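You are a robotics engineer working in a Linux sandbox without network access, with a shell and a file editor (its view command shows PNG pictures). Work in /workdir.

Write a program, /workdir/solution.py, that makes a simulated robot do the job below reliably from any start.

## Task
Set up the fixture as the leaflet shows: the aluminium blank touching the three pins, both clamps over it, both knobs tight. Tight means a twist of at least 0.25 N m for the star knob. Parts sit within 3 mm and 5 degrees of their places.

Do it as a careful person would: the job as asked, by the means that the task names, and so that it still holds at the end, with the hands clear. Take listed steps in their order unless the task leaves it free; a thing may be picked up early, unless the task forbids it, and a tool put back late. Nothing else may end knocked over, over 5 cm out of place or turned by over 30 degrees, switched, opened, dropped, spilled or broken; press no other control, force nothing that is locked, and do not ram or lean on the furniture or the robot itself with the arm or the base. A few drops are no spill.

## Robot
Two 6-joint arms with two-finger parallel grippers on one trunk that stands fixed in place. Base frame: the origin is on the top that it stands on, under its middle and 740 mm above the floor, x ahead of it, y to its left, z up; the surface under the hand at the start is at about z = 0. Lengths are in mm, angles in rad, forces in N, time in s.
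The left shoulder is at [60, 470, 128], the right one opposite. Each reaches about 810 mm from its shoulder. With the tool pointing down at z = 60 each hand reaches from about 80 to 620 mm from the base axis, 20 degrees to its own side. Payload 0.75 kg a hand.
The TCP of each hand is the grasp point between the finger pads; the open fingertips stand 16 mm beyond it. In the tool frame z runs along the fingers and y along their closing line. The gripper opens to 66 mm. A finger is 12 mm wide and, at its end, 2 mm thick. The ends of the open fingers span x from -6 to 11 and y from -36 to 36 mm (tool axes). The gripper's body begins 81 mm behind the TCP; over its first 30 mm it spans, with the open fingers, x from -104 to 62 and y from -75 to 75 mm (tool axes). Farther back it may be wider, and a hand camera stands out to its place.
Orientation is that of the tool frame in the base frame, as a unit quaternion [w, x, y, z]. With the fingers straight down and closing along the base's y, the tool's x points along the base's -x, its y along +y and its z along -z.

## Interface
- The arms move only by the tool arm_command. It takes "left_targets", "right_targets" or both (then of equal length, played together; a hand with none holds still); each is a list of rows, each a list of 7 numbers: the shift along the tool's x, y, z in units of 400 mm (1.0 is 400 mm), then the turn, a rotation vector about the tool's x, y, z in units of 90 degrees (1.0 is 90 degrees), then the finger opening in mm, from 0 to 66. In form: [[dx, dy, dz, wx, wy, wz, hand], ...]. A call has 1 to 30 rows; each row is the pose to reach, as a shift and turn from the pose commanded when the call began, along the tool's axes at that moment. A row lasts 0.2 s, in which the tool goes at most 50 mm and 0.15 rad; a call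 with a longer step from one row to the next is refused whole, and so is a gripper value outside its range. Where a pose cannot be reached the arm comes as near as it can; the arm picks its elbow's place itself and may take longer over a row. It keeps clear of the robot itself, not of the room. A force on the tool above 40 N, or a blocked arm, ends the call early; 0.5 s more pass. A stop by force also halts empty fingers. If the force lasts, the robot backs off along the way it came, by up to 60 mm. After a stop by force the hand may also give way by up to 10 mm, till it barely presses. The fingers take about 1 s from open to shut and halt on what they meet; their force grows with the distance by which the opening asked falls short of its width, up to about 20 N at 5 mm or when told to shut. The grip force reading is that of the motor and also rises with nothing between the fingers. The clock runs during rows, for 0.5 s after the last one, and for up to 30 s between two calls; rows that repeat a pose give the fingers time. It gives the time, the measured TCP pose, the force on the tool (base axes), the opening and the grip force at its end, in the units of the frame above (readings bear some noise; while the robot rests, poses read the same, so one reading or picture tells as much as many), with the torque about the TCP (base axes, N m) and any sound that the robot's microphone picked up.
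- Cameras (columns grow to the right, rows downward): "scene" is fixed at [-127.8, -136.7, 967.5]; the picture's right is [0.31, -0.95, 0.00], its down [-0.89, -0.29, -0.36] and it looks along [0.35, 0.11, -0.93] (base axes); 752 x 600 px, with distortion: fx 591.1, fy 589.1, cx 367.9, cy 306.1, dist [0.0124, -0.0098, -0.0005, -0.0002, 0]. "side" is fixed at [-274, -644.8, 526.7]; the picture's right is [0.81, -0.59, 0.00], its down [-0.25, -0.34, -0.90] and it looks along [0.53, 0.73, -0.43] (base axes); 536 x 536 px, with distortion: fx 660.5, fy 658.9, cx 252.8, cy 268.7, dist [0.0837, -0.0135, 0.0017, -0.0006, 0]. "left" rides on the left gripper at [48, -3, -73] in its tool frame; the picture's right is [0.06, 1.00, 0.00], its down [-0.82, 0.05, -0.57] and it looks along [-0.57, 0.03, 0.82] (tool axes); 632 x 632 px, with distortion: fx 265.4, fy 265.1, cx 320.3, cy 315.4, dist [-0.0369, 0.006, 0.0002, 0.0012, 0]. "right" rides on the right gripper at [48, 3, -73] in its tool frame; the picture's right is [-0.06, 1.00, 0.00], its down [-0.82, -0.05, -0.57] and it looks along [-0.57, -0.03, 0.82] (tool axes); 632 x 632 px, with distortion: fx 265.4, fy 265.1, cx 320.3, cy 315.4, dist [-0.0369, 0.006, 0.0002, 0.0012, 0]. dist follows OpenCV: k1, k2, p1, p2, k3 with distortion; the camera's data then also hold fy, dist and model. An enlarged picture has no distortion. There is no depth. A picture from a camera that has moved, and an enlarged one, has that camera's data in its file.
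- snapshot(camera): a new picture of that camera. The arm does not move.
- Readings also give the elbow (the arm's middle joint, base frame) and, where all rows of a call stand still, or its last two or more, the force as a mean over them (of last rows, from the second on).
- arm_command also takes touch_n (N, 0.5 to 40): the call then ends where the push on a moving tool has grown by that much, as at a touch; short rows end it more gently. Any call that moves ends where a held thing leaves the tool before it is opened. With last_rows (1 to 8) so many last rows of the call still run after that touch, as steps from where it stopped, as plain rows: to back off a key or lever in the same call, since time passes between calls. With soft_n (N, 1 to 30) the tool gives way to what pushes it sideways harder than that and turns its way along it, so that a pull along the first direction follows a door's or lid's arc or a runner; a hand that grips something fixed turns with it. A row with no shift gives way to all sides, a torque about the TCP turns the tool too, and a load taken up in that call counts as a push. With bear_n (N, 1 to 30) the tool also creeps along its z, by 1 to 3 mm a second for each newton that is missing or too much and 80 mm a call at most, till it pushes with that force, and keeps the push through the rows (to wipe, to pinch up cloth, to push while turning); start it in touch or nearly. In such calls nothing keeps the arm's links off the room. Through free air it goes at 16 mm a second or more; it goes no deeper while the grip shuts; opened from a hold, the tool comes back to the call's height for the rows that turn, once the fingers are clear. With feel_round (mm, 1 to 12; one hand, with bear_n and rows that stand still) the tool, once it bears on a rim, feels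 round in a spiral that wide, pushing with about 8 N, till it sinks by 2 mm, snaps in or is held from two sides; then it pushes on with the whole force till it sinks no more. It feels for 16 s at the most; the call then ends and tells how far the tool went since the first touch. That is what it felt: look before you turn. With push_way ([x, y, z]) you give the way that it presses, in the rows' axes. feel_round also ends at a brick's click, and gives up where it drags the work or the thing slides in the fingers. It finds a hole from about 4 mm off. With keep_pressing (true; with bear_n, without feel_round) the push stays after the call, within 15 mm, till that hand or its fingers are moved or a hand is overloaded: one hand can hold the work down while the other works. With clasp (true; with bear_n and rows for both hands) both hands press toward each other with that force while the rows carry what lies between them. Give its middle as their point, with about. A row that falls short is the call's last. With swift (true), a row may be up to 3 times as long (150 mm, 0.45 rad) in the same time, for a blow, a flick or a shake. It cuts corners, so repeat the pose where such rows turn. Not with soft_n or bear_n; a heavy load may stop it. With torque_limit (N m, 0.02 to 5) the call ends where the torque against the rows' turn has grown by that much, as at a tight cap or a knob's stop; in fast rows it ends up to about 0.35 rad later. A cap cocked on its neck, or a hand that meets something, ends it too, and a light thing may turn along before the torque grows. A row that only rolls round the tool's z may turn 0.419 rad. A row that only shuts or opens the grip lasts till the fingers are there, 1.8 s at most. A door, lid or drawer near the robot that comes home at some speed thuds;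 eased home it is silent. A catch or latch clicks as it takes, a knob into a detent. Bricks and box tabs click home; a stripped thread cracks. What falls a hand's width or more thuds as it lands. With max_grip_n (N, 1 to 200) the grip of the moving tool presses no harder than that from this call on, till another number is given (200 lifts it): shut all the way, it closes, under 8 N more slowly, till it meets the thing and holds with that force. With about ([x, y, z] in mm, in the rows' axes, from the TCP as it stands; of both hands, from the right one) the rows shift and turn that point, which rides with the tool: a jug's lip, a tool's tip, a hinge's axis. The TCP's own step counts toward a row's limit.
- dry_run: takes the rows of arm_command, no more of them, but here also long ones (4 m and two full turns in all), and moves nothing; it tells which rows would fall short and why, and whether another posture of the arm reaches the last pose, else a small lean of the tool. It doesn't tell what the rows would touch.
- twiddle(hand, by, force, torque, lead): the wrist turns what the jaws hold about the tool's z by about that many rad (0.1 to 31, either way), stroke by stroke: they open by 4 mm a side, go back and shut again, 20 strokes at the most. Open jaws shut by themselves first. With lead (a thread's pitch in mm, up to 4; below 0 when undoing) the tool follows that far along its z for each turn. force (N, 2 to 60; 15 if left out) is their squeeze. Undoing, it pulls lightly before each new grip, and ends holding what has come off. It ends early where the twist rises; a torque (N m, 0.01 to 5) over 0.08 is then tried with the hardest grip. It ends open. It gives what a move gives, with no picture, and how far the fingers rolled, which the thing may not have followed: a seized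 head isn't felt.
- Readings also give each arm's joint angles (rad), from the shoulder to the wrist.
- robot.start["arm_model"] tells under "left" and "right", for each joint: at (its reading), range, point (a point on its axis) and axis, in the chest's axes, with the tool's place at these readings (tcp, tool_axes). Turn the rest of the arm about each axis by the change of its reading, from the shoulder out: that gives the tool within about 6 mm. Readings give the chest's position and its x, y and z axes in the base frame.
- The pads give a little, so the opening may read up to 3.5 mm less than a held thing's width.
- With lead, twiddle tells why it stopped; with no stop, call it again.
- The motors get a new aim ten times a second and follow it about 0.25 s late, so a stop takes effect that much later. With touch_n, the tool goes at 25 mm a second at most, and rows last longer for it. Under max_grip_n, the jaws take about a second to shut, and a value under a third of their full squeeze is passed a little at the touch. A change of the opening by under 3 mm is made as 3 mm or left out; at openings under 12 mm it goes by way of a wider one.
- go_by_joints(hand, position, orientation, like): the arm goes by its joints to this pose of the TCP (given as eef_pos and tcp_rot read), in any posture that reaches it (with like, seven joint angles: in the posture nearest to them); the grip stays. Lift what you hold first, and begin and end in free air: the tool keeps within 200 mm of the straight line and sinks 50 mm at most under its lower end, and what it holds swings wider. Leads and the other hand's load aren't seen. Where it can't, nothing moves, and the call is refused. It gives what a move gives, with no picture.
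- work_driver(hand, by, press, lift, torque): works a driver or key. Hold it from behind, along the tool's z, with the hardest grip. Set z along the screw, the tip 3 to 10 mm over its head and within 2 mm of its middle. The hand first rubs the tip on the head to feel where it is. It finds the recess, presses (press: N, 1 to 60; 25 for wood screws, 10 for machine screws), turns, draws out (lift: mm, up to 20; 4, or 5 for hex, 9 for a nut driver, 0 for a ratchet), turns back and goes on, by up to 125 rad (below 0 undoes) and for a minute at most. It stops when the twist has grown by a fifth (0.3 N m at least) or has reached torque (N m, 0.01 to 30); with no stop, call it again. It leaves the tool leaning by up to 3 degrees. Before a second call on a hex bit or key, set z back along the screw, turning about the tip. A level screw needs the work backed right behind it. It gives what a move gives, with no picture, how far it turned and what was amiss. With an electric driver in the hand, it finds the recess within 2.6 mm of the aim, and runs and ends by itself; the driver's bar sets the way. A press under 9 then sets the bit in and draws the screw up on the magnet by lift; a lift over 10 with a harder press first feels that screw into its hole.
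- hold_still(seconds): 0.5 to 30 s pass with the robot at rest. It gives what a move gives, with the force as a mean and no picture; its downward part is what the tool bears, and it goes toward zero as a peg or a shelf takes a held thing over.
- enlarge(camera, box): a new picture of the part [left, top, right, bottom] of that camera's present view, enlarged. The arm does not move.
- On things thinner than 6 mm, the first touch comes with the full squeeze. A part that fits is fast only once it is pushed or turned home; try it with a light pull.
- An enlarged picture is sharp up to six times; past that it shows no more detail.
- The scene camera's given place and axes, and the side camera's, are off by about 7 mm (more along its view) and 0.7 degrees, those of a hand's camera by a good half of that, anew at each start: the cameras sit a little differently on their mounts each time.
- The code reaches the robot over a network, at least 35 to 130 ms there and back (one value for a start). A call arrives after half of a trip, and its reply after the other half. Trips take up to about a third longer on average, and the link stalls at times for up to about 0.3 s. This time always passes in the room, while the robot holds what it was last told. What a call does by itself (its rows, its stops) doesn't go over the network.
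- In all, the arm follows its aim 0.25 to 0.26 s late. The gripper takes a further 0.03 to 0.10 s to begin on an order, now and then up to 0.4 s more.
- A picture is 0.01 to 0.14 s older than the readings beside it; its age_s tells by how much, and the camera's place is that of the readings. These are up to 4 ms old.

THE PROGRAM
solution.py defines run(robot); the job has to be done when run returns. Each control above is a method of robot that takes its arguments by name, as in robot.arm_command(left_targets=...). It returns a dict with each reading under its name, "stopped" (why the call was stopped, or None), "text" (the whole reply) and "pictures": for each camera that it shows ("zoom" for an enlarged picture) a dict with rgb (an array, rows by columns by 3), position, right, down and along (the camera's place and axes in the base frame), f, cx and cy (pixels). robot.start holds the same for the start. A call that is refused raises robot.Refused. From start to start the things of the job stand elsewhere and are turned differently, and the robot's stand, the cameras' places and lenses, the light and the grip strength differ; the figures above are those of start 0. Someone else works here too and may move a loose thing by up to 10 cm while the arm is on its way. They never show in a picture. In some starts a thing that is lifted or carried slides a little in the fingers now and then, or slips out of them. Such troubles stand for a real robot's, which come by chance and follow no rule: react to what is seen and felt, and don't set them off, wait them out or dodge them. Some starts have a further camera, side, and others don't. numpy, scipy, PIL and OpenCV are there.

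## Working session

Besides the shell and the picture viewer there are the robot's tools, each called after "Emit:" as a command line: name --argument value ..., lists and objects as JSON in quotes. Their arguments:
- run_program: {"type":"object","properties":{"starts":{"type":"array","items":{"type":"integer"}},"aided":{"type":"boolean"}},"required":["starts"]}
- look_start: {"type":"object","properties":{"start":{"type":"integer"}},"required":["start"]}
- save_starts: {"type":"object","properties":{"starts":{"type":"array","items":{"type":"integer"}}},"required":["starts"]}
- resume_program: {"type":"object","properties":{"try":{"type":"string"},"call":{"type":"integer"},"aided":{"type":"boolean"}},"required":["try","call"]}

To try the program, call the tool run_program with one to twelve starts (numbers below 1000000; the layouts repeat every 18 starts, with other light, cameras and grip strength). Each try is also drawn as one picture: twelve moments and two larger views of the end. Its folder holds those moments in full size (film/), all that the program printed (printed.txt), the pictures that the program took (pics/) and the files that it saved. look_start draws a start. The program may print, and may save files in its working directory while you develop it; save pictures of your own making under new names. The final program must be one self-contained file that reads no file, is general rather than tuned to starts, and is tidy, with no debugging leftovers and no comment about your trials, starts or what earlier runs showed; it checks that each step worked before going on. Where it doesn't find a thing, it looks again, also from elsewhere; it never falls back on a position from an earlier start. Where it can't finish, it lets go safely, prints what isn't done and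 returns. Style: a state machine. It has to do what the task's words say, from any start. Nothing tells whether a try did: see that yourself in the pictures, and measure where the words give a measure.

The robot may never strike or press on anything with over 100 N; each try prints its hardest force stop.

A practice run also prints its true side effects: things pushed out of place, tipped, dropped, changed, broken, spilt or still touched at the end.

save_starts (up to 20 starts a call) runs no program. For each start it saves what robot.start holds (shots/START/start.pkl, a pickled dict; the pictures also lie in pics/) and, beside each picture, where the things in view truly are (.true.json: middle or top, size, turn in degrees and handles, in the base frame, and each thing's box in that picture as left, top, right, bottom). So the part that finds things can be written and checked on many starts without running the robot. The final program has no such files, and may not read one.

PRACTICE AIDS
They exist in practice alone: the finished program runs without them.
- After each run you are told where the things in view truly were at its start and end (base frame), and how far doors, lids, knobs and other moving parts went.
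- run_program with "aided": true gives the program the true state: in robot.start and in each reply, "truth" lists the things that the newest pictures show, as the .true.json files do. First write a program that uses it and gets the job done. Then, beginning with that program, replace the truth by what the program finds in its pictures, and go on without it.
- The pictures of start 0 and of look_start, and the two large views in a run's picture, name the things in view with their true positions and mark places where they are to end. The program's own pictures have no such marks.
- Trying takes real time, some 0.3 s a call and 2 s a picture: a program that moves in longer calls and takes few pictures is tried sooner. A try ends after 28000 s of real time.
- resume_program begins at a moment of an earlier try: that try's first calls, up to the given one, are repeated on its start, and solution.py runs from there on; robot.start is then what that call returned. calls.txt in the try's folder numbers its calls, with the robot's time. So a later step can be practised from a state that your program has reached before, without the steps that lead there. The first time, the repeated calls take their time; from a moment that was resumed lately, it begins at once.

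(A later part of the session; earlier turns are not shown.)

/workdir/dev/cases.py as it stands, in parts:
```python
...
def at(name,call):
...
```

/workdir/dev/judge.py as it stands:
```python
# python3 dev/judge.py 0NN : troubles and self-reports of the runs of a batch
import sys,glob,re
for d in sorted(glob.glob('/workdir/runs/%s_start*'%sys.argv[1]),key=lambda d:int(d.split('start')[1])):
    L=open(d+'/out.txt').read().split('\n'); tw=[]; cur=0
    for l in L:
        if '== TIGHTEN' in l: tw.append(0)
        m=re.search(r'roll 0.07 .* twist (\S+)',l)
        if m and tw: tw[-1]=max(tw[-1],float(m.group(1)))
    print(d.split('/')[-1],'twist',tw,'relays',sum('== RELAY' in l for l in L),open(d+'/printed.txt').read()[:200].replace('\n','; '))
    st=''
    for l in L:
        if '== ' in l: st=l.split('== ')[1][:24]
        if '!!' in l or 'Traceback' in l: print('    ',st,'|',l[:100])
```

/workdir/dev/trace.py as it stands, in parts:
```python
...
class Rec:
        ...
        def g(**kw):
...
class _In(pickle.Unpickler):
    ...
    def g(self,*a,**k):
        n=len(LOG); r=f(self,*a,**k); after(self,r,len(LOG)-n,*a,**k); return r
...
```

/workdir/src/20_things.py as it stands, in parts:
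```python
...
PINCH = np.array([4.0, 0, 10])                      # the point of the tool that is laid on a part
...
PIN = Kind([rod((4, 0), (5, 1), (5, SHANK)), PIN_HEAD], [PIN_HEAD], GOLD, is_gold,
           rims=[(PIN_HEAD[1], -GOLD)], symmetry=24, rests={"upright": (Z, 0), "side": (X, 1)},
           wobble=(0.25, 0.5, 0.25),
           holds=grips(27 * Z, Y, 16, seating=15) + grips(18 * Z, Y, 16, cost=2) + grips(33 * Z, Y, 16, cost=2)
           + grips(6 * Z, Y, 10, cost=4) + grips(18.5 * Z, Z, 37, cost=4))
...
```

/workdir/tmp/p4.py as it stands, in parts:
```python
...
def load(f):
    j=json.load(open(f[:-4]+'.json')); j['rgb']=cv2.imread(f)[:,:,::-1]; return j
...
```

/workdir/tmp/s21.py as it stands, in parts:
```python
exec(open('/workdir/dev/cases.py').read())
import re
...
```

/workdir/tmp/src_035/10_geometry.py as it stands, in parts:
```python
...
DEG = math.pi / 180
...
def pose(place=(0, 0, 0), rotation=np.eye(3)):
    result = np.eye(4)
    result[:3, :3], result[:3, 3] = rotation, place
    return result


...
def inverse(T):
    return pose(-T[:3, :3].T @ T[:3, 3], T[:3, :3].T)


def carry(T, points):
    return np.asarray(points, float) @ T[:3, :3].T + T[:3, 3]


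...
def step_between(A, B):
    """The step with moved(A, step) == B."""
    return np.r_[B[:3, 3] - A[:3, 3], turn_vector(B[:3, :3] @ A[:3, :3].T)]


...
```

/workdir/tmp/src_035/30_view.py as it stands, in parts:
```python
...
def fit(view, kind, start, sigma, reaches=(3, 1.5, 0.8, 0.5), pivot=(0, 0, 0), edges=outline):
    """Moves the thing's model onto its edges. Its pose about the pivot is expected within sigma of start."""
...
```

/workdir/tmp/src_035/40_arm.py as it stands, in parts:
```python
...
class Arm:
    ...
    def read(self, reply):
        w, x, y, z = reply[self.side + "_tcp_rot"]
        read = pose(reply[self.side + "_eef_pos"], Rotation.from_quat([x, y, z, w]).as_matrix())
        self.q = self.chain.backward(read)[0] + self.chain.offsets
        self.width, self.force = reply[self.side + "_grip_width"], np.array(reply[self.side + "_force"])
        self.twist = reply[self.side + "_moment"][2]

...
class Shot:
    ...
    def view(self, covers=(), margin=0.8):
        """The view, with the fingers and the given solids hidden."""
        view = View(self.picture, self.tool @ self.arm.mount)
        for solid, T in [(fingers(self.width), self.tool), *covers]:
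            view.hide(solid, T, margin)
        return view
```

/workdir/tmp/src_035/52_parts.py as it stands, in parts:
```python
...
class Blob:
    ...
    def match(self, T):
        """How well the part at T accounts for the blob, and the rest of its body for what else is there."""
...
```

Emit:
run_program --starts '[366,370,371,372,373,374]'

```text
start 366: the program ran to its end; ended at 1336 s after 867 calls; force stops 0; side effects: none; picture: runs/037_start366/film.png
truly, at the start (base frame, mm): fixture plate middle [288.0, 50.0, 32.0], turned -90.0 degrees; locating pin middle [306.0, 363.0, 19.0], turned -41.0 degrees; locating pin middle [127.0, 125.0, 19.0], turned 119.0 degrees; locating pin middle [134.0, -57.0, 19.0], turned 60.0 degrees; aluminium blank middle [468.0, 321.0, 10.0], turned -8.0 degrees; strap clamp middle [415.0, 10.0, 7.0], turned 123.0 degrees; strap clamp middle [418.0, -195.0, 7.0], turned -3.0 degrees; star knob middle [334.0, 198.0, 11.0], turned 177.0 degrees; star knob middle [423.0, -106.0, 11.0], turned 5.0 degrees; clamp rest middle [275.0, -145.0, 14.0], turned -90.0 degrees; pin rack middle [248.0, 260.0, 9.0], turned -90.0 degrees; fixture leaflet middle [598.0, 20.0, 133.0], turned -90.0 degrees; brass thumb nut middle [328.0, 480.0, 8.0], turned -90.0 degrees; flanged bush middle [248.0, 480.0, 11.0], turned -90.0 degrees; brass thumb nut middle [338.0, 545.0, 8.0], turned -90.0 degrees; steel roller middle [268.0, 561.0, 20.0], turned -90.0 degrees
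truly, at the end (base frame, mm): fixture plate middle [288.0, 50.0, 32.0], turned -90.0 degrees; locating pin middle [333.0, 35.0, 22.0], turned -20.0 degrees; locating pin middle [303.0, 125.0, 22.0], turned -146.0 degrees; locating pin middle [333.0, 95.0, 22.0], turned -137.0 degrees; aluminium blank middle [299.0, 64.0, 26.0], turned 90.0 degrees; strap clamp middle [255.0, 65.0, 32.0], turned -90.0 degrees; strap clamp middle [303.0, -14.0, 32.0], turned 0.0 degrees; star knob middle [303.0, -25.0, 59.0], turned 149.0 degrees; star knob middle [243.0, 65.0, 59.0], turned -39.0 degrees; flanged bush middle [248.0, 480.0, 11.0], turned -90.0 degrees; brass thumb nut middle [328.0, 480.0, 8.0], turned -90.0 degrees; steel roller middle [268.0, 561.0, 20.0], turned -90.0 degrees; steel roller middle [228.0, 561.0, 20.0], turned -90.0 degrees; brass thumb nut middle [338.0, 545.0, 8.0], turned -90.0 degrees; steel roller middle [268.0, 597.0, 20.0], turned -90.0 degrees; steel roller middle [268.0, 633.0, 20.0], turned -90.0 degrees

start 370: the program ran to its end; ended at 1400 s after 937 calls; force stops 0; side effects: none; picture: runs/037_start370/film.png
truly, at the start (base frame, mm): fixture plate middle [351.0, -47.0, 32.0], turned 109.0 degrees; locating pin middle [213.0, -75.0, 19.0], turned 23.0 degrees; locating pin middle [183.0, 20.0, 19.0], turned 68.0 degrees; locating pin middle [329.0, 205.0, 19.0], turned 4.0 degrees; aluminium blank middle [404.0, 212.0, 10.0], turned 101.0 degrees; strap clamp middle [147.0, -237.0, 7.0], turned 117.0 degrees; strap clamp middle [427.0, -238.0, 7.0], turned 177.0 degrees; star knob middle [181.0, -327.0, 11.0], turned 52.0 degrees; star knob middle [147.0, -114.0, 11.0], turned -84.0 degrees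; clamp rest middle [275.0, -245.0, 14.0], turned -90.0 degrees; pin rack middle [248.0, 160.0, 9.0], turned -90.0 degrees; fixture leaflet middle [583.0, -147.0, 133.0], turned -90.0 degrees; brass thumb nut middle [328.0, 380.0, 8.0], turned -90.0 degrees; flanged bush middle [248.0, 380.0, 11.0], turned -90.0 degrees; brass thumb nut middle [338.0, 445.0, 8.0], turned -90.0 degrees; steel roller middle [268.0, 461.0, 20.0], turned -90.0 degrees
truly, at the end (base frame, mm): fixture plate middle [351.0, -47.0, 32.0], turned 109.0 degrees; locating pin middle [303.0, -47.0, 22.0], turned 75.0 degrees; locating pin middle [361.0, -123.0, 22.0], turned -105.0 degrees; locating pin middle [323.0, -104.0, 22.0], turned 30.0 degrees; aluminium blank middle [344.0, -63.0, 26.0], turned 109.0 degrees; strap clamp middle [316.0, 8.0, 32.0], turned -161.0 degrees; strap clamp middle [387.0, -51.0, 32.0], turned 109.0 degrees; star knob middle [398.0, -47.0, 59.0], turned -77.0 degrees; star knob middle [313.0, 19.0, 59.0], turned -118.0 degrees; steel roller middle [268.0, 461.0, 20.0], turned -90.0 degrees; steel roller middle [268.0, 497.0, 20.0], turned -90.0 degrees; steel roller middle [228.0, 461.0, 20.0], turned -90.0 degrees; steel roller middle [228.0, 497.0, 20.0], turned -90.0 degrees; steel roller middle [268.0, 533.0, 20.0], turned -90.0 degrees; steel roller middle [228.0, 533.0, 20.0], turned -90.0 degrees; steel roller middle [268.0, 569.0, 20.0], turned -90.0 degrees

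start 371: the program ran to its end; ended at 1378 s after 910 calls; force stops 0; side effects: none; picture: runs/037_start371/film.png
truly, at the start (base frame, mm): fixture plate middle [288.0, 50.0, 32.0], turned -90.0 degrees; locating pin middle [378.0, 221.0, 19.0], turned 102.0 degrees; locating pin middle [320.0, 190.0, 19.0], turned -100.0 degrees; locating pin middle [161.0, 93.0, 19.0], turned -1.0 degrees; aluminium blank middle [416.0, 343.0, 10.0], turned -131.0 degrees; strap clamp middle [445.0, 66.0, 7.0], turned -178.0 degrees; strap clamp middle [297.0, -346.0, 7.0], turned -146.0 degrees; star knob middle [382.0, -188.0, 11.0], turned -15.0 degrees; star knob middle [449.0, -12.0, 11.0], turned -42.0 degrees; clamp rest middle [275.0, -145.0, 14.0], turned -90.0 degrees; pin rack middle [248.0, 260.0, 9.0], turned -90.0 degrees; fixture leaflet middle [628.0, 25.0, 133.0], turned -90.0 degrees; flanged bush middle [248.0, 480.0, 11.0], turned -90.0 degrees; brass thumb nut middle [328.0, 480.0, 8.0], turned -90.0 degrees
truly, at the end (base frame, mm): fixture plate middle [288.0, 50.0, 32.0], turned -90.0 degrees; locating pin middle [333.0, 95.0, 22.0], turned -150.0 degrees; locating pin middle [333.0, 35.0, 22.0], turned -9.0 degrees; locating pin middle [303.0, 125.0, 22.0], turned 101.0 degrees; aluminium blank middle [299.0, 64.0, 26.0], turned -90.0 degrees; strap clamp middle [303.0, -14.0, 32.0], turned 0.0 degrees; strap clamp middle [254.0, 65.0, 32.0], turned -89.0 degrees; star knob middle [243.0, 65.0, 59.0], turned -8.0 degrees; star knob middle [303.0, -25.0, 59.0], turned -133.0 degrees; flanged bush middle [248.0, 480.0, 11.0], turned -90.0 degrees; steel roller middle [268.0, 561.0, 20.0], turned -90.0 degrees; brass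 thumb nut middle [328.0, 480.0, 8.0], turned -90.0 degrees; steel roller middle [228.0, 561.0, 20.0], turned -90.0 degrees; brass thumb nut middle [338.0, 545.0, 8.0], turned -90.0 degrees; steel roller middle [268.0, 597.0, 20.0], turned -90.0 degrees; steel roller middle [228.0, 597.0, 20.0], turned -90.0 degrees

start 372: the program ran to its end; ended at 1340 s after 862 calls; force stops 0; side effects: none; picture: runs/037_start372/film.png
truly, at the start (base frame, mm): fixture plate middle [269.0, -33.0, 32.0], turned 89.0 degrees; locating pin middle [123.0, -120.0, 19.0], turned 107.0 degrees; locating pin middle [428.0, 154.0, 19.0], turned -131.0 degrees; locating pin middle [435.0, -185.0, 19.0], turned -8.0 degrees; aluminium blank middle [351.0, 246.0, 10.0], turned -103.0 degrees; strap clamp middle [249.0, -365.0, 7.0], turned -64.0 degrees; strap clamp middle [389.0, -363.0, 7.0], turned -169.0 degrees; star knob middle [177.0, -251.0, 11.0], turned -176.0 degrees; star knob middle [406.0, -98.0, 11.0], turned 122.0 degrees; pin rack middle [248.0, 160.0, 9.0], turned -90.0 degrees; clamp rest middle [275.0, -245.0, 14.0], turned -90.0 degrees; fixture leaflet middle [600.0, -80.0, 133.0], turned -94.0 degrees; brass thumb nut middle [328.0, 380.0, 8.0], turned -90.0 degrees; flanged bush middle [248.0, 380.0, 11.0], turned -90.0 degrees; brass thumb nut middle [338.0, 445.0, 8.0], turned -90.0 degrees
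truly, at the end (base frame, mm): fixture plate middle [269.0, -33.0, 32.0], turned 89.0 degrees; locating pin middle [253.0, -108.0, 22.0], turned -12.0 degrees; locating pin middle [224.0, -17.0, 22.0], turned 56.0 degrees; locating pin middle [223.0, -77.0, 22.0], turned 70.0 degrees; aluminium blank middle [257.0, -46.0, 26.0], turned -91.0 degrees; strap clamp middle [255.0, 30.0, 32.0], turned 179.0 degrees; strap clamp middle [303.0, -48.0, 32.0], turned 89.0 degrees; star knob middle [255.0, 42.0, 59.0], turned -105.0 degrees; star knob middle [314.0, -49.0, 59.0], turned -13.0 degrees; flanged bush middle [248.0, 380.0, 11.0], turned -90.0 degrees; brass thumb nut middle [328.0, 380.0, 8.0], turned -90.0 degrees; clamp rest middle [275.0, -245.0, 14.0], turned -90.0 degrees; pin rack middle [248.0, 160.0, 9.0], turned -90.0 degrees

start 373: the program ran to its end; ended at 1649 s after 1048 calls; force stops 0; side effects: none; picture: runs/037_start373/film.png
truly, at the start (base frame, mm): fixture plate middle [288.0, -50.0, 32.0], turned -90.0 degrees; locating pin middle [164.0, 212.0, 19.0], turned 82.0 degrees; locating pin middle [422.0, 203.0, 19.0], turned -138.0 degrees; locating pin middle [403.0, 137.0, 19.0], turned 79.0 degrees; aluminium blank middle [318.0, 149.0, 10.0], turned -93.0 degrees; strap clamp middle [141.0, -80.0, 7.0], turned -161.0 degrees; strap clamp middle [450.0, -60.0, 7.0], turned -167.0 degrees; star knob middle [420.0, -367.0, 11.0], turned -49.0 degrees; star knob middle [372.0, -284.0, 11.0], turned -113.0 degrees; pin rack middle [248.0, 160.0, 9.0], turned -90.0 degrees; clamp rest middle [275.0, -245.0, 14.0], turned -90.0 degrees; fixture leaflet middle [605.0, -60.0, 133.0], turned -97.0 degrees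; brass thumb nut middle [328.0, 380.0, 8.0], turned -90.0 degrees; flanged bush middle [248.0, 380.0, 11.0], turned -90.0 degrees; brass thumb nut middle [338.0, 445.0, 8.0], turned -90.0 degrees; steel roller middle [268.0, 461.0, 20.0], turned -90.0 degrees
truly, at the end (base frame, mm): fixture plate middle [288.0, -50.0, 32.0], turned -90.0 degrees; locating pin middle [333.0, -65.0, 22.0], turned -65.0 degrees; locating pin middle [303.0, 25.0, 22.0], turned -57.0 degrees; locating pin middle [333.0, -5.0, 22.0], turned 123.0 degrees; aluminium blank middle [299.0, -36.0, 26.0], turned -90.0 degrees; strap clamp middle [303.0, -113.0, 32.0], turned 0.0 degrees; strap clamp middle [255.0, -34.0, 32.0], turned -90.0 degrees; star knob middle [243.0, -35.0, 59.0], turned 23.0 degrees; star knob middle [303.0, -125.0, 59.0], turned -162.0 degrees; steel roller middle [268.0, 461.0, 20.0], turned -90.0 degrees; steel roller middle [268.0, 497.0, 20.0], turned -90.0 degrees; steel roller middle [228.0, 461.0, 20.0], turned -90.0 degrees; steel roller middle [228.0, 497.0, 20.0], turned -90.0 degrees; steel roller middle [268.0, 533.0, 20.0], turned -90.0 degrees; steel roller middle [228.0, 533.0, 20.0], turned -90.0 degrees; brass thumb nut middle [338.0, 445.0, 8.0], turned -90.0 degrees

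start 374: the program ran to its end; ended at 1906 s after 1216 calls; force stops 0; side effects: none; picture: runs/037_start374/film.png
truly, at the start (base frame, mm): fixture plate middle [207.0, -54.0, 32.0], turned 79.0 degrees; locating pin middle [185.0, 179.0, 19.0], turned -155.0 degrees; locating pin middle [76.0, -49.0, 19.0], turned -167.0 degrees; locating pin middle [466.0, 49.0, 19.0], turned -106.0 degrees; aluminium blank middle [104.0, 235.0, 10.0], turned 92.0 degrees; strap clamp middle [330.0, -350.0, 7.0], turned 170.0 degrees; strap clamp middle [416.0, -437.0, 7.0], turned -171.0 degrees; star knob middle [394.0, 16.0, 11.0], turned -18.0 degrees; star knob middle [466.0, -281.0, 11.0], turned 93.0 degrees; brass thumb nut middle [338.0, 445.0, 8.0], turned -90.0 degrees; brass thumb nut middle [338.0, 510.0, 8.0], turned -90.0 degrees; steel roller middle [268.0, 461.0, 20.0], turned -90.0 degrees; steel roller middle [268.0, 497.0, 20.0], turned -90.0 degrees; brass thumb nut middle [328.0, 380.0, 8.0], turned -90.0 degrees; steel roller middle [268.0, 533.0, 20.0], turned -90.0 degrees; clamp rest middle [363.0, -263.0, 14.0], turned -99.0 degrees
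truly, at the end (base frame, mm): fixture plate middle [207.0, -54.0, 32.0], turned 79.0 degrees; locating pin middle [178.0, -125.0, 22.0], turned 113.0 degrees; locating pin middle [165.0, -31.0, 22.0], turned -22.0 degrees; locating pin middle [154.0, -90.0, 22.0], turned 23.0 degrees; aluminium blank middle [193.0, -65.0, 26.0], turned -101.0 degrees; strap clamp middle [204.0, 12.0, 32.0], turned 169.0 degrees; strap clamp middle [237.0, -75.0, 32.0], turned 79.0 degrees; star knob middle [248.0, -77.0, 59.0], turned -138.0 degrees; star knob middle [206.0, 22.0, 59.0], turned 128.0 degrees; steel roller middle [268.0, 461.0, 20.0], turned -90.0 degrees; steel roller middle [268.0, 497.0, 20.0], turned -90.0 degrees; steel roller middle [228.0, 461.0, 20.0], turned -90.0 degrees; steel roller middle [228.0, 497.0, 20.0], turned -90.0 degrees; steel roller middle [268.0, 533.0, 20.0], turned -90.0 degrees; steel roller middle [228.0, 533.0, 20.0], turned -90.0 degrees; steel roller middle [268.0, 569.0, 20.0], turned -90.0 degrees
```

```bash
cd /workdir; python3 dev/judge.py 037; for d in runs/037_*; do echo $d; grep -E "doubts" $d/out.txt | cut -c1-100 | tr '\n' ' '; echo; done; awk '/FAKED/{p=1} p' runs/037_start370/out.txt | grep -E "==|parts|plan |seated b|seated c|load" | cut -c1-130 | head -70
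```

```text
037_start366 twist [0.86, 0.64] relays 2 
     CHECK knob tight on D3 r | [329] !! FAKED blank against the pins
     GRASP knob tight on D3 r | [553] !! Trouble the part is not where it was
     CHECK knob tight on B6 r | [704] !! FAKED clamp on B6
037_start370 twist [0.7, 0.85] relays 2 
     CHECK knob tight on D3 r | [383] !! FAKED blank against the pins
     CHECK knob tight on B6 r | [773] !! FAKED clamp on B6
037_start371 twist [0.74, 0.51] relays 2 
     CHECK knob tight on D3 r | [373] !! FAKED blank against the pins
     CHECK knob tight on B6 r | [721] !! FAKED clamp on B6
037_start372 twist [0.67, 0.5] relays 2 
     CHECK knob tight on D3 r | [362] !! FAKED blank against the pins
     CHECK knob tight on B6 r | [687] !! FAKED clamp on B6
037_start373 twist [0.79, 0.67] relays 5 
     GRASP pin in A4 left t=1 | [112]  !! load unseen [-2.1  0.3 -1.2 -0.   0.   0. ] vs plan [-2.5  0.3 -2.3 -0.   0.1  0. ] w 14.6
     SEAT pin in A4 left t=19 | [116]  !! load unseen [-2.   0.3 -1.1 -0.   0.   0. ] vs plan [-2.4  0.3 -2.3 -0.   0.1  0. ] w 14.6
     SEAT pin in A4 left t=19 | [116] !! Trouble the part is not seen in the fingers
     RELAY pin in A4 left t=2 | [121]  !! load unseen [-2.   0.2 -1.3 -0.   0.   0. ] vs plan [-2.4  0.2 -2.4 -0.   0.1  0. ] w 14.6
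     RELAY pin in A4 left t=2 | [124]  !! load unseen [-2.1  0.3 -1.1 -0.   0.   0. ] vs plan [-2.5  0.3 -2.2 -0.   0.1  0. ] w 14.6
     RELAY pin in A4 left t=2 | [127]  !! load unseen [-2.1  0.4 -1.1 -0.  -0.   0. ] vs plan [-2.4  0.4 -2.2 -0.   0.1  0. ] w 14.6
     RELAY pin in A4 left t=2 | [130]  !! load unseen [-2.1  0.3 -1.1 -0.  -0.   0. ] vs plan [-2.4  0.3 -2.2 -0.   0.1  0. ] w 14.6
     SEAT clamp on D3 right t | [339] !! Stopped stopped in row 11 (right hand): the held thing left the tool; the commanded pose is
     CHECK knob tight on D3 r | [539] !! FAKED blank against the pins
     CHECK knob tight on B6 r | [892] !! FAKED clamp on B6
037_start374 twist [0.54, 0.6] relays 5 
     SEAT pin in A2 left t=12 | [171] !! Trouble the part does not go into its place
     SEAT pin in A2 left t=32 | [212] !! Stopped stopped in row 8 (left hand): the held thing left the tool; the commanded pose is n
     SEAT pin in A4 right t=4 | [366] !! Trouble the part does not go into its place
     GRASP pin in B1 left t=6 | [433] !! Trouble the part is not where it was
     CHECK knob tight on D3 r | [649] !! FAKED blank against the pins
     GRASP clamp on B6 right  | [847] !! Stopped stopped in row 4 (right hand): the held thing left the tool; the commanded pose is 
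     CHECK knob tight on B6 r | [1055] !! FAKED clamp on B6
runs/037_start366
[329]  doubts [] [544]  doubts [] [704]  doubts [] [746]  doubts [] [866]  doubts [] 
runs/037_start370
[383]  doubts [] [651]  doubts [] [773]  doubts [] [822]  doubts [] [936]  doubts [] 
runs/037_start371
[373]  doubts [] [596]  doubts [] [721]  doubts [] [771]  doubts [] [909]  doubts [] 
runs/037_start372
[362]  doubts [] [561]  doubts [] [687]  doubts [] [735]  doubts [] [861]  doubts [] 
runs/037_start373
[539]  doubts [] [765]  doubts [] [892]  doubts [] [932]  doubts [] [1047]  doubts [] 
runs/037_start374
[649]  doubts [] [948]  doubts [] [1055]  doubts [] [1099]  doubts [] [1215]  doubts [] 
[383] == NEXT knob tight on D3 right t=564
[383] == GRASP clamp on B6 right t=564
[384]  plan right direct w 24 o 46 c 0 tilt 14 at [318.8  13.1  54.6] q [ 1.   0.6  1.2  0.2  1.1 -1. ] effort 0.5
[387]  parts clamp [('upright', 320, 9, 32, 0.89, 16.0)]
[402]  load 0.99 [ 0.2 -0.1  0.1  0.3 -0.5  0.1] vs plan [-1.  -0.1 -0.9  0.3 -0.8  0.1] w 23.6
[402] == RELAY clamp on B6 right t=591
[405]  load 1.00 [-0.2  0.   0.3 -0.  -0.2  0. ] vs plan [-1.2 -0.1 -0.6  0.2 -1.   0.1] w 23.6
[420] == NEXT clamp on B6 right t=617
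[420] == GRASP clamp on D3 right t=617
[421]  plan right direct w 24 o 46 c 0 tilt 15 at [396.  -48.7  54.7] q [ 1.   0.6  1.3 -0.2  1.   0.7] effort 0.6
[424]  parts clamp [('level', 392, -50, 32, 0.92, 16.0)]
[437]  load 0.96 [-0.6  0.   0.4  0.1 -0.4  0. ] vs plan [-0.9  0.  -0.8  0.1 -0.5  0. ] w 23.6
[437] == RELAY clamp on D3 right t=641
[440]  load 1.00 [-0.1 -0.   0.1 -0.  -0.2 -0.1] vs plan [-1.   0.  -0.7  0.1 -0.7 -0.1] w 23.6
[454] == NEXT clamp on D3 right t=669
[454] == GRASP blank against the pins right t=669
[455]  plan right direct w 52 o 66.0 c 0 tilt 0 at [350.  -66.4  41. ] q [ 1.   0.6  1.3 -0.   1.2  2.2] effort 1.2
[459]  parts blank [('upright', 349, -63, 35, 0.98, 16.0)]
[474]  load 0.99 [ 0.1 -0.  -0.2 -0.2 -0.1  0. ] vs plan [-0.1 -0.  -0.2 -0.2 -0.2  0. ] w 51.5
[474] == SEAT blank against the pins right t=699
[477]  load 1.00 [ 0.  0. -0. -0.  0. -0.] vs plan [-0.1 -0.  -0.2 -0.2 -0.2  0. ] w 51.5
[481]  load 1.00 [-0. -0.  0.  0. -0.  0.] vs plan [-0.1 -0.  -0.2 -0.2 -0.2  0. ] w 51.5
[500] == VERIFY blank against the pins right t=731
[501]  seated blank against the pins 1.00 share 1.00 [ 0.7 -0.1 -0.5 -0.1 -0.   0.2] z 9.5 False
[501] == GRASP blank against the pins right t=731
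[502]  plan right direct w 52 o 66.0 c 0 tilt 0 at [350.6 -66.4  40.5] q [ 1.   0.6  1.3 -0.   1.2  2.2] effort 1.4
[505]  parts blank [('upright', 349, -62, 35, 0.98, 16.0)]
[516]  load 0.99 [-0.1 -0.   0.   0.2  0.1  0.1] vs plan [ 0.3 -0.   1.2  0.2  0.2  0.1] w 51.5
[516] == SEAT blank against the pins right t=749
[519]  load 1.00 [ 0.  -0.  -0.  -0.1  0.   0. ] vs plan [ 0.3 -0.   1.2  0.1  0.2  0.1] w 51.5
[522]  load 1.00 [-0. -0.  0.  0. -0.  0.] vs plan [ 0.3 -0.   1.2  0.1  0.2  0.1] w 51.5
[543] == VERIFY blank against the pins right t=782
[544]  seated blank against the pins 1.00 share 1.00 [-0.3 -0.5 -0.5 -0.1 -0.2 -0. ] z 9.5 True
[544] == NEXT blank against the pins right t=782
[544] == LOCATE clamp on D3 right t=782
[548]  parts clamp [('upright', 409, -301, 7, 0.93, 0.0)]
[548] == GRASP clamp on D3 right t=787
[549]  plan right direct w 24 o 46 c 0 tilt 18 at [ 408.5 -301.    29.7] q [ 0.5  0.1  2.2 -0.   0.5 -0.1] effort 0.5
[552]  parts clamp [('upright', 408, -301, 7, 0.96, 0.0)]
[568]  load 0.99 [-0.1  0.2 -0.2 -0.1  0.5 -0.4] vs plan [ 0.1  0.2 -0.2 -0.1  0.1 -0.4] w 23.6
[568] == SEAT clamp on D3 right t=815
[572]  load 1.00 [ 0.3 -0.1 -0.2  0.1  0.4  0. ] vs plan [ 0.4  0.  -0.4  0.   0.5 -0.3] w 23.6
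[574]  load 1.00 [-0.  0. -0. -0. -0.  0.] vs plan [ 0.4  0.1 -0.4  0.   0.5 -0.3] w 23.6
[596] == VERIFY clamp on D3 right t=855
[597]  seated clamp on D3 0.92 share 0.93 [-0.5 -0.3 -0.3 -0.2  0.2  0.2] z -0.3 True
[597] == NEXT clamp on D3 right t=855
[597] == LOCATE clamp on B6 right t=855
[601]  parts clamp [('upright', 169, 18, 6, 0.93, 0.0)]
[601] == GRASP clamp on B6 right t=861
[602]  plan left direct w 24 o 46 c 0 tilt 3 at [169.   12.6  28.1] q [1.4 0.6 1.5 0.1 1.2 0.2] effort 0.1
[606]  parts clamp [('upright', 169, 17, 7, 0.95, 0.0)]
[622]  load 0.98 [-0.3  0.  -0.5 -0.1  0.2 -0.1] vs plan [ 0.2  0.   0.6 -0.1  0.1 -0.1] w 23.6
[622] == SEAT clamp on B6 left t=896
[626]  load 0.84 [-1.1  0.1  2.8 -0.  -2.5  0.1] vs plan [-0.9  0.1  3.4 -0.1 -2.4  0. ] w 23.6
[629]  load 0.87 [ 0.  -0.   0.1  0.  -0.   0. ] vs plan [-0.9  0.1  3.4 -0.  -2.4  0.1] w 23.6
[647] == VERIFY clamp on B6 left t=931
[648]  seated clamp on B6 0.96 share 0.92 [-0.  -0.4  0.   0.1  0.3 -0.1] z 0.0 True
[648] == NEXT clamp on B6 left t=931
[648] == CHECK knob tight on D3 left t=931
[651]  seated blank against the pins 0.99 share 1.00 [-0.4 -0.4  0.1  0.   0.1  0. ] z 10.1 True
[651]  seated clamp on D3 0.95 share 0.94 [-0.1 -1.  -0.4 -0.4  0.   0. ] z -0.4 True
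[651]  seated clamp on B6 1.00 share 1.00 [ 0.3 -0.9 -0.8  0.2 -0.2 -0.2] z -0.8 True
[651] == NEXT knob tight on D3 left t=933
[651] == LOCATE knob tight on D3 left t=933
[651]  parts knob [('upright', 152, 424, 16, 0.55, 0.0)]
[651]  parts knob []
[651]  parts knob [('upright', 150, -113, 16, 0.85, 0.0)]
[651]  parts knob []
[651]  parts knob [('upright', 184, -326, 16, 0.96, 0.0), ('upright', 150, -114, 16, 0.73, 0.0), ('upright', 150, -419, 16, 0.41, 
[651]  parts knob []
```

```bash
cd /workdir && awk -F'[][]' '$2>=88 && $2<=135' runs/037_start373/out.txt | grep -v route | cut -c1-150; echo; awk -F'[][]' '$2<=175' runs/037_start374/out.txt | grep -v -E "route|fingers|parts" | cut -c1-140 | head -90
```

```text
[88] == VERIFY pin in A2 left t=149
[89]  plate 0.80 766 [0.2 0.2 0.5 0.3 0.  0.1]
[89]  seated pin in A2 0.86 share 0.88 [-0.1 -0.1 -0.9  0.1 -0.  -0. ] z -13.9 True
[89] == NEXT pin in A2 left t=149
[89] == LOCATE pin in A4 left t=149
[94]  parts pin [('upright', 170, 213, 24, 0.92, 0.0)]
[94] == GRASP pin in A4 left t=159
[95]  plan left direct w 16 o 38 c 0 tilt 13 at [169.1 211.9  36.2] q [ 1.  -0.   2.3 -0.3  0.9  1.7] effort 0.5
[99]  parts pin [('upright', 171, 212, 24, 0.95, 0.0)]
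[100]  settle 1 [-1.  -0.5 -1. ]
[109]  press 9 [-0.5  0.4 -1. ] strain 0.0 F [ 1.3 -0.6  2.9]
[109]  settle 0 [-0.5  0.4 -0. ]
[112]  !! load unseen [-2.1  0.3 -1.2 -0.   0.   0. ] vs plan [-2.5  0.3 -2.3 -0.   0.1  0. ] w 14.6
[112] == SEAT pin in A4 left t=190
[116]  !! load unseen [-2.   0.3 -1.1 -0.   0.   0. ] vs plan [-2.4  0.3 -2.3 -0.   0.1  0. ] w 14.6
[116] !! Trouble the part is not seen in the fingers
[116] == RECOVER pin in A4 left t=201
[118] == RELAY pin in A4 left t=204
[119]  put down (array([130. ,  18.8,  36.5]), array([-0.3,  0. , -1. ]))
[121]  !! load unseen [-2.   0.2 -1.3 -0.   0.   0. ] vs plan [-2.4  0.2 -2.4 -0.   0.1  0. ] w 14.6
[122]  put down (array([110. ,  78.8,  36.5]), array([-0.3,  0. , -1. ]))
[124]  !! load unseen [-2.1  0.3 -1.1 -0.   0.   0. ] vs plan [-2.5  0.3 -2.2 -0.   0.1  0. ] w 14.6
[125]  put down (array([170. ,  78.8,  36.5]), array([-0.3,  0. , -1. ]))
[127]  !! load unseen [-2.1  0.4 -1.1 -0.  -0.   0. ] vs plan [-2.4  0.4 -2.2 -0.   0.1  0. ] w 14.6
[128]  put down (array([110. ,  78.8,  36.5]), array([-0.3,  0. , -1. ]))
[130]  !! load unseen [-2.1  0.3 -1.1 -0.  -0.   0. ] vs plan [-2.4  0.3 -2.2 -0.   0.1  0. ] w 14.6

[0] == SURVEY  left t=0
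[3]  plate 0.91 429 [201.  -43.2  11.7]
[5]  no plate
[7]  plate 0.91 478 [-1.  -5.4 -4.3 -0.3  0.3 -0.1]
[9]  no plate
[12]  plate 0.80 425 [-9.9 19.6  5.8  1.7  0.   0.6]
[14]  no plate
[16]  plate 1.00 468 [-1.8  6.5 -0.6  0.5 -0.   0.1]
[18]  no plate
[18] == CALIBRATE  right t=29
[21]  plate 0.91 558 [ 0.1  0.1  0.8  0.  -0.   0.1]
[24]  plate 0.84 596 [ 0.2  0.3 -0.1 -0.  -0.2  0.1]
[28]  plate 0.80 603 [ 0.5 -0.1  0.2 -0.3  0.7  0. ]
[33]  plate 0.94 577 [-1.4  1.5  1.  -0.1  0.5  0. ]
[36]  plate 0.90 630 [0.9 0.2 0.5 0.2 0.1 0.1]
[40]  plate 0.91 617 [-0.6 -0.5  0.4  0.1  0.1 -0.1]
[40] == NEXT  left t=80
[40] == LOCATE pin in A2 left t=80
[44] == GRASP pin in A2 left t=87
[45]  plan left direct w 16 o 38 c 0 tilt 15 at [460.9  44.9  35.5] q [0.9 0.8 1.  0.2 1.2 2.3] effort 0.9
[50]  settle 1 [ 0.7 -0.1 -0.4]
[63]  press 13 [-0.1  0.  -2.2] strain 0.9 F [ 8.3 -7.5 -0.2]
[63]  settle 0 [-0.1  0.  -1.2]
[66]  load 0.77 [-0.8  0.1  2.9  0.   0.1  0. ] vs plan [-0.8  0.1  1.6  0.  -0.1  0. ] w 14.7
[66] == SEAT pin in A2 left t=124
[71]  load 0.67 [-0.1  0.1  0.4  0.   0.   0. ] vs plan [-0.9  0.2  2.1  0.  -0.1  0. ] w 14.7
[71]  plate 0.80 786 [0.  1.3 0.2 0.  0.3 0.3]
[75]  settle 4 [-0.1 -0.8  1.5]
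[76]  load 0.72 [-0.1  0.2  0.   0.  -0.   0. ] vs plan [-1.   0.4  2.1  0.  -0.1  0. ] w 14.7
[76]  plate 0.80 763 [ 0.1  0.2  0.2 -0.1  0.1  0. ]
[81]  settle 5 [-0.2 -0.7 -0.1]
[83]  press 2 [-0.3  0.5 -0.2] strain 0.0 F [  0.3 -14.2   2.1]
[85]  press 2 [-0.1 -0.  10.7] strain 7.0 F [-0.4  3.4  7.9]
[88]  load 0.72 [-0.  0.  0. -0. -0.  0.] vs plan [-1.   0.4  2.1  0.  -0.1  0. ] w 14.7
[88]  plate 0.82 730 [ 0.3  0.2 -0.  -0.1  0.1  0. ]
[88]  settle 0 [-0.4 -0.3 -1. ]
[92]  press 4 [ 1.4 -0.8  0.3] strain 4.2 F [  1.4 -13.3   0.4]
[96]  press 4 [-0.2  0.2 11.2] strain 10.2 F [-1.5 12.7  4.7]
[99]  load 0.71 [-0.  -0.  -0.1 -0.  -0.   0. ] vs plan [-1.   0.4  2.1  0.  -0.2  0. ] w 14.7
[99]  plate 0.80 771 [0.1 0.1 0.1 0.  0.1 0. ]
[105]  settle 6 [-0.4 -0.4  0.6]
[108]  press 3 [0.5 0.8 0.3] strain 0.6 F [  0.9 -12.8   0. ]
[112]  press 4 [ 0.6 -0.2 11. ] strain 10.1 F [-0.9  6.6  5. ]
[115]  load 0.72 [-0.1  0.1  0.1 -0.  -0.  -0. ] vs plan [-1.1  0.5  2.2  0.  -0.2  0. ] w 14.7
[115]  plate 0.80 775 [-0.   0.4  0.  -0.   0.1  0.1]
[121]  settle 6 [-0.5 -0.5  0.6]
[125]  press 4 [ 0.5 -0.5 -0.2] strain 3.0 F [  0.9 -15.1   1.3]
[130]  press 5 [ 0.5 -0.3 10.8] strain 11.4 F [-1.7 12.   6. ]
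[133]  load 0.72 [-0. -0.  0. -0. -0. -0.] vs plan [-1.1  0.5  2.2  0.  -0.2  0. ] w 14.7
[133]  plate 0.82 765 [-0.1  0.3  0.  -0.   0.1  0.1]
[141]  settle 8 [ 0.   0.2 -5.4]
[142]  press 1 [0.2 2.  0. ] strain 0.0 F [-0.8 10.7 -1. ]
[149]  press 7 [-0.  -0.2 10.8] strain 13.1 F [-1.8 11.1  4.8]
[152]  load 0.72 [ 0.1  0.  -0.2 -0.  -0.   0. ] vs plan [-1.   0.5  2.   0.  -0.2  0. ] w 14.7
[152]  plate 0.83 761 [ 0.2  0.2 -0.1 -0.1  0.   0.1]
[159]  settle 7 [ 0.9 -0.  -0.2]
[164]  press 5 [0.2 0.2 0.3] strain 5.9 F [-0.6  3.3  1.1]
[169]  press 5 [-0.  -0.9 10.9] strain 11.0 F [ 0.1 -5.3  6.2]
[171] !! Trouble the part does not go into its place
[171] == RECOVER pin in A2 left t=262
[173] == RELAY pin in A2 left t=265
[174]  put down (array([112.6,  94.5,  37.8]), array([ 0.3,  0. , -1. ]))
```

```bash
cd /workdir && python3 - <<'EOF'
import cv2,glob,numpy as np
fs=[f for f in sorted(glob.glob('runs/037_start373/n0*load.jpg'))][1:6]+[f for f in sorted(glob.glob('runs/037_start374/n0*load.jpg'))][1:6]
ims=[]
for f in fs:
    im=cv2.imread(f); im=im[200:575,230:605]; im=cv2.resize(im,(290,290)); cv2.putText(im,f[14:24],(2,14),0,0.5,(0,255,255),1); ims.append(im)
cv2.imwrite('tmp/g.png',np.vstack([np.hstack(ims[:5]),np.hstack(ims[5:])]))
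EOF
```

```text
(no output)
```

View /workdir/tmp/g.png

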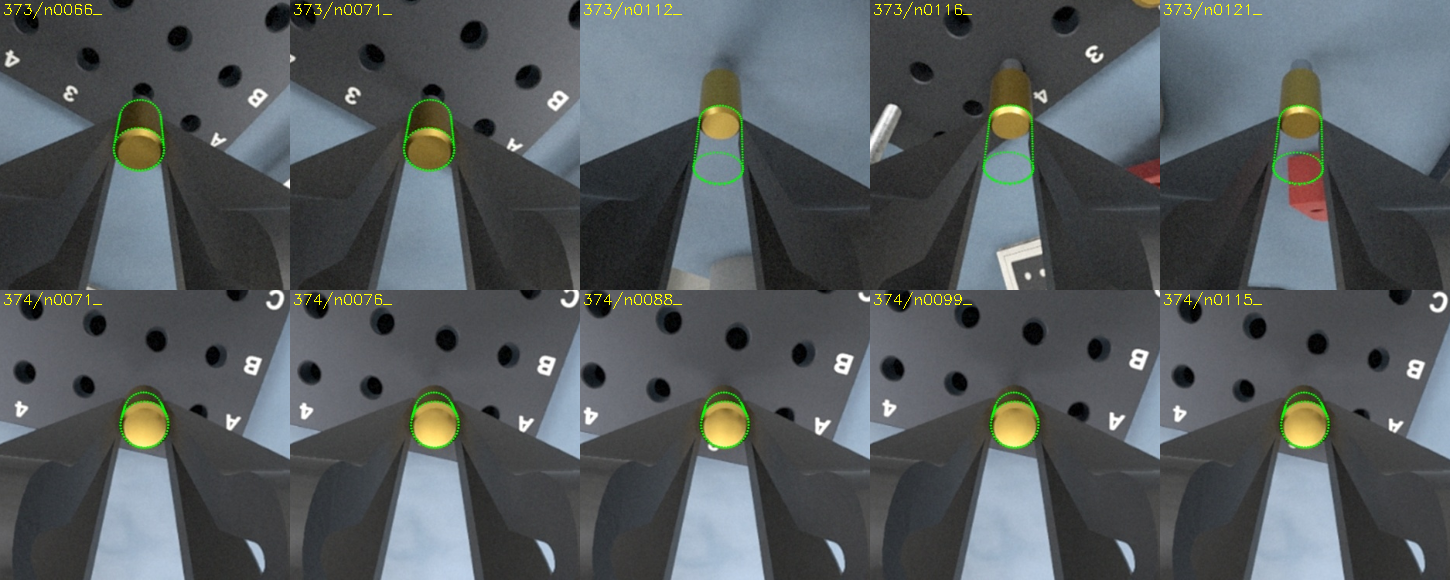

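```bash
cd /workdir && cat > tmp/s22.py <<'EOF'
exec(open('/workdir/dev/cases.py').read())
import re
ims=[]; n=0
for d in sorted(glob.glob('runs/03[1-7]_start*')):
    run=d[5:]
    try: t=open(d+'/out.txt').read()
    except: continue
    state=None
    for line in t.split('\n'):
        m=re.match(r'\[(\d+)\] == (\w+) (\w*)',line)
        if m: state=m.groups()
        m=re.match(r'\[(\d+)\]  (!! )?load (\S+)',line)
        if m and state[2]=='pin' and state[1]=='SEAT':
            n+=1
            sc=0 if m.group(2) else float(m.group(3))
            if sc>0.85: continue
            i=int(m.group(1))
            if i>int(state[0])+6: continue
            J,s,_=at(run,i); v=s.view(); v.camera=s.arm.mount; held=J.held
            pivot=carry(inverse(held),PINCH)
            a=fit(v,PIN,held,np.r_[3,1,3,PIN.wobble],pivot=pivot)
            b=fit(v,PIN,held,np.r_[3,1,3,np.array([.25,5,.25])*DEG],pivot=pivot)
            dd=step_between(a.pose,b.pose)
            nxt=t[t.index(line):]; nxt=nxt[:nxt.index('== ')]; tries=len(re.findall(r'press',nxt))
            print(run[:3],run[9:],i,'%.2f %.2f'%(a.score,b.score),'tilt %.1f'%(dd[4]/DEG),'tip',np.round(b.pose[:3,3]-a.pose[:3,3],1),'presses',tries,'FAIL' if 'does not go' in nxt else '')
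print(n)
EOF
python3 tmp/s22.py
```

```text
031 302 74 0.75 1.00 tilt 2.7 tip [ 2.   0.1 -0.5] presses 8 
031 302 182 0.68 0.64 tilt -1.1 tip [-0.8 -0.   0.1] presses 2 
031 302 184 0.77 0.77 tilt -0.4 tip [-0.2 -0.  -0.1] presses 2 
033 338 67 0.48 0.89 tilt -7.2 tip [-4.3 -0.8 -0.7] presses 8 
033 338 161 0.61 1.00 tilt 10.0 tip [ 8.2 -0.1 -2.4] presses 12 FAIL
034 345 125 0.83 0.95 tilt 3.6 tip [0.8 0.1 0.6] presses 2 
035 356 68 0.47 0.75 tilt -7.1 tip [-3.8  0.  -2.8] presses 4 
035 356 130 0.74 0.74 tilt -0.0 tip [-0.1  0.   0. ] presses 2 
035 356 133 0.72 0.74 tilt -1.1 tip [-0.8  0.   0.1] presses 2 
037 373 116 0.29 0.29 tilt 0.3 tip [ 0.1  0.  -0.1] presses 0 
037 374 71 0.67 0.96 tilt 6.8 tip [ 5.4 -0.1 -1.5] presses 12 FAIL
037 374 289 0.74 0.85 tilt 5.4 tip [ 4.2  0.  -1.1] presses 9 FAIL
440
```

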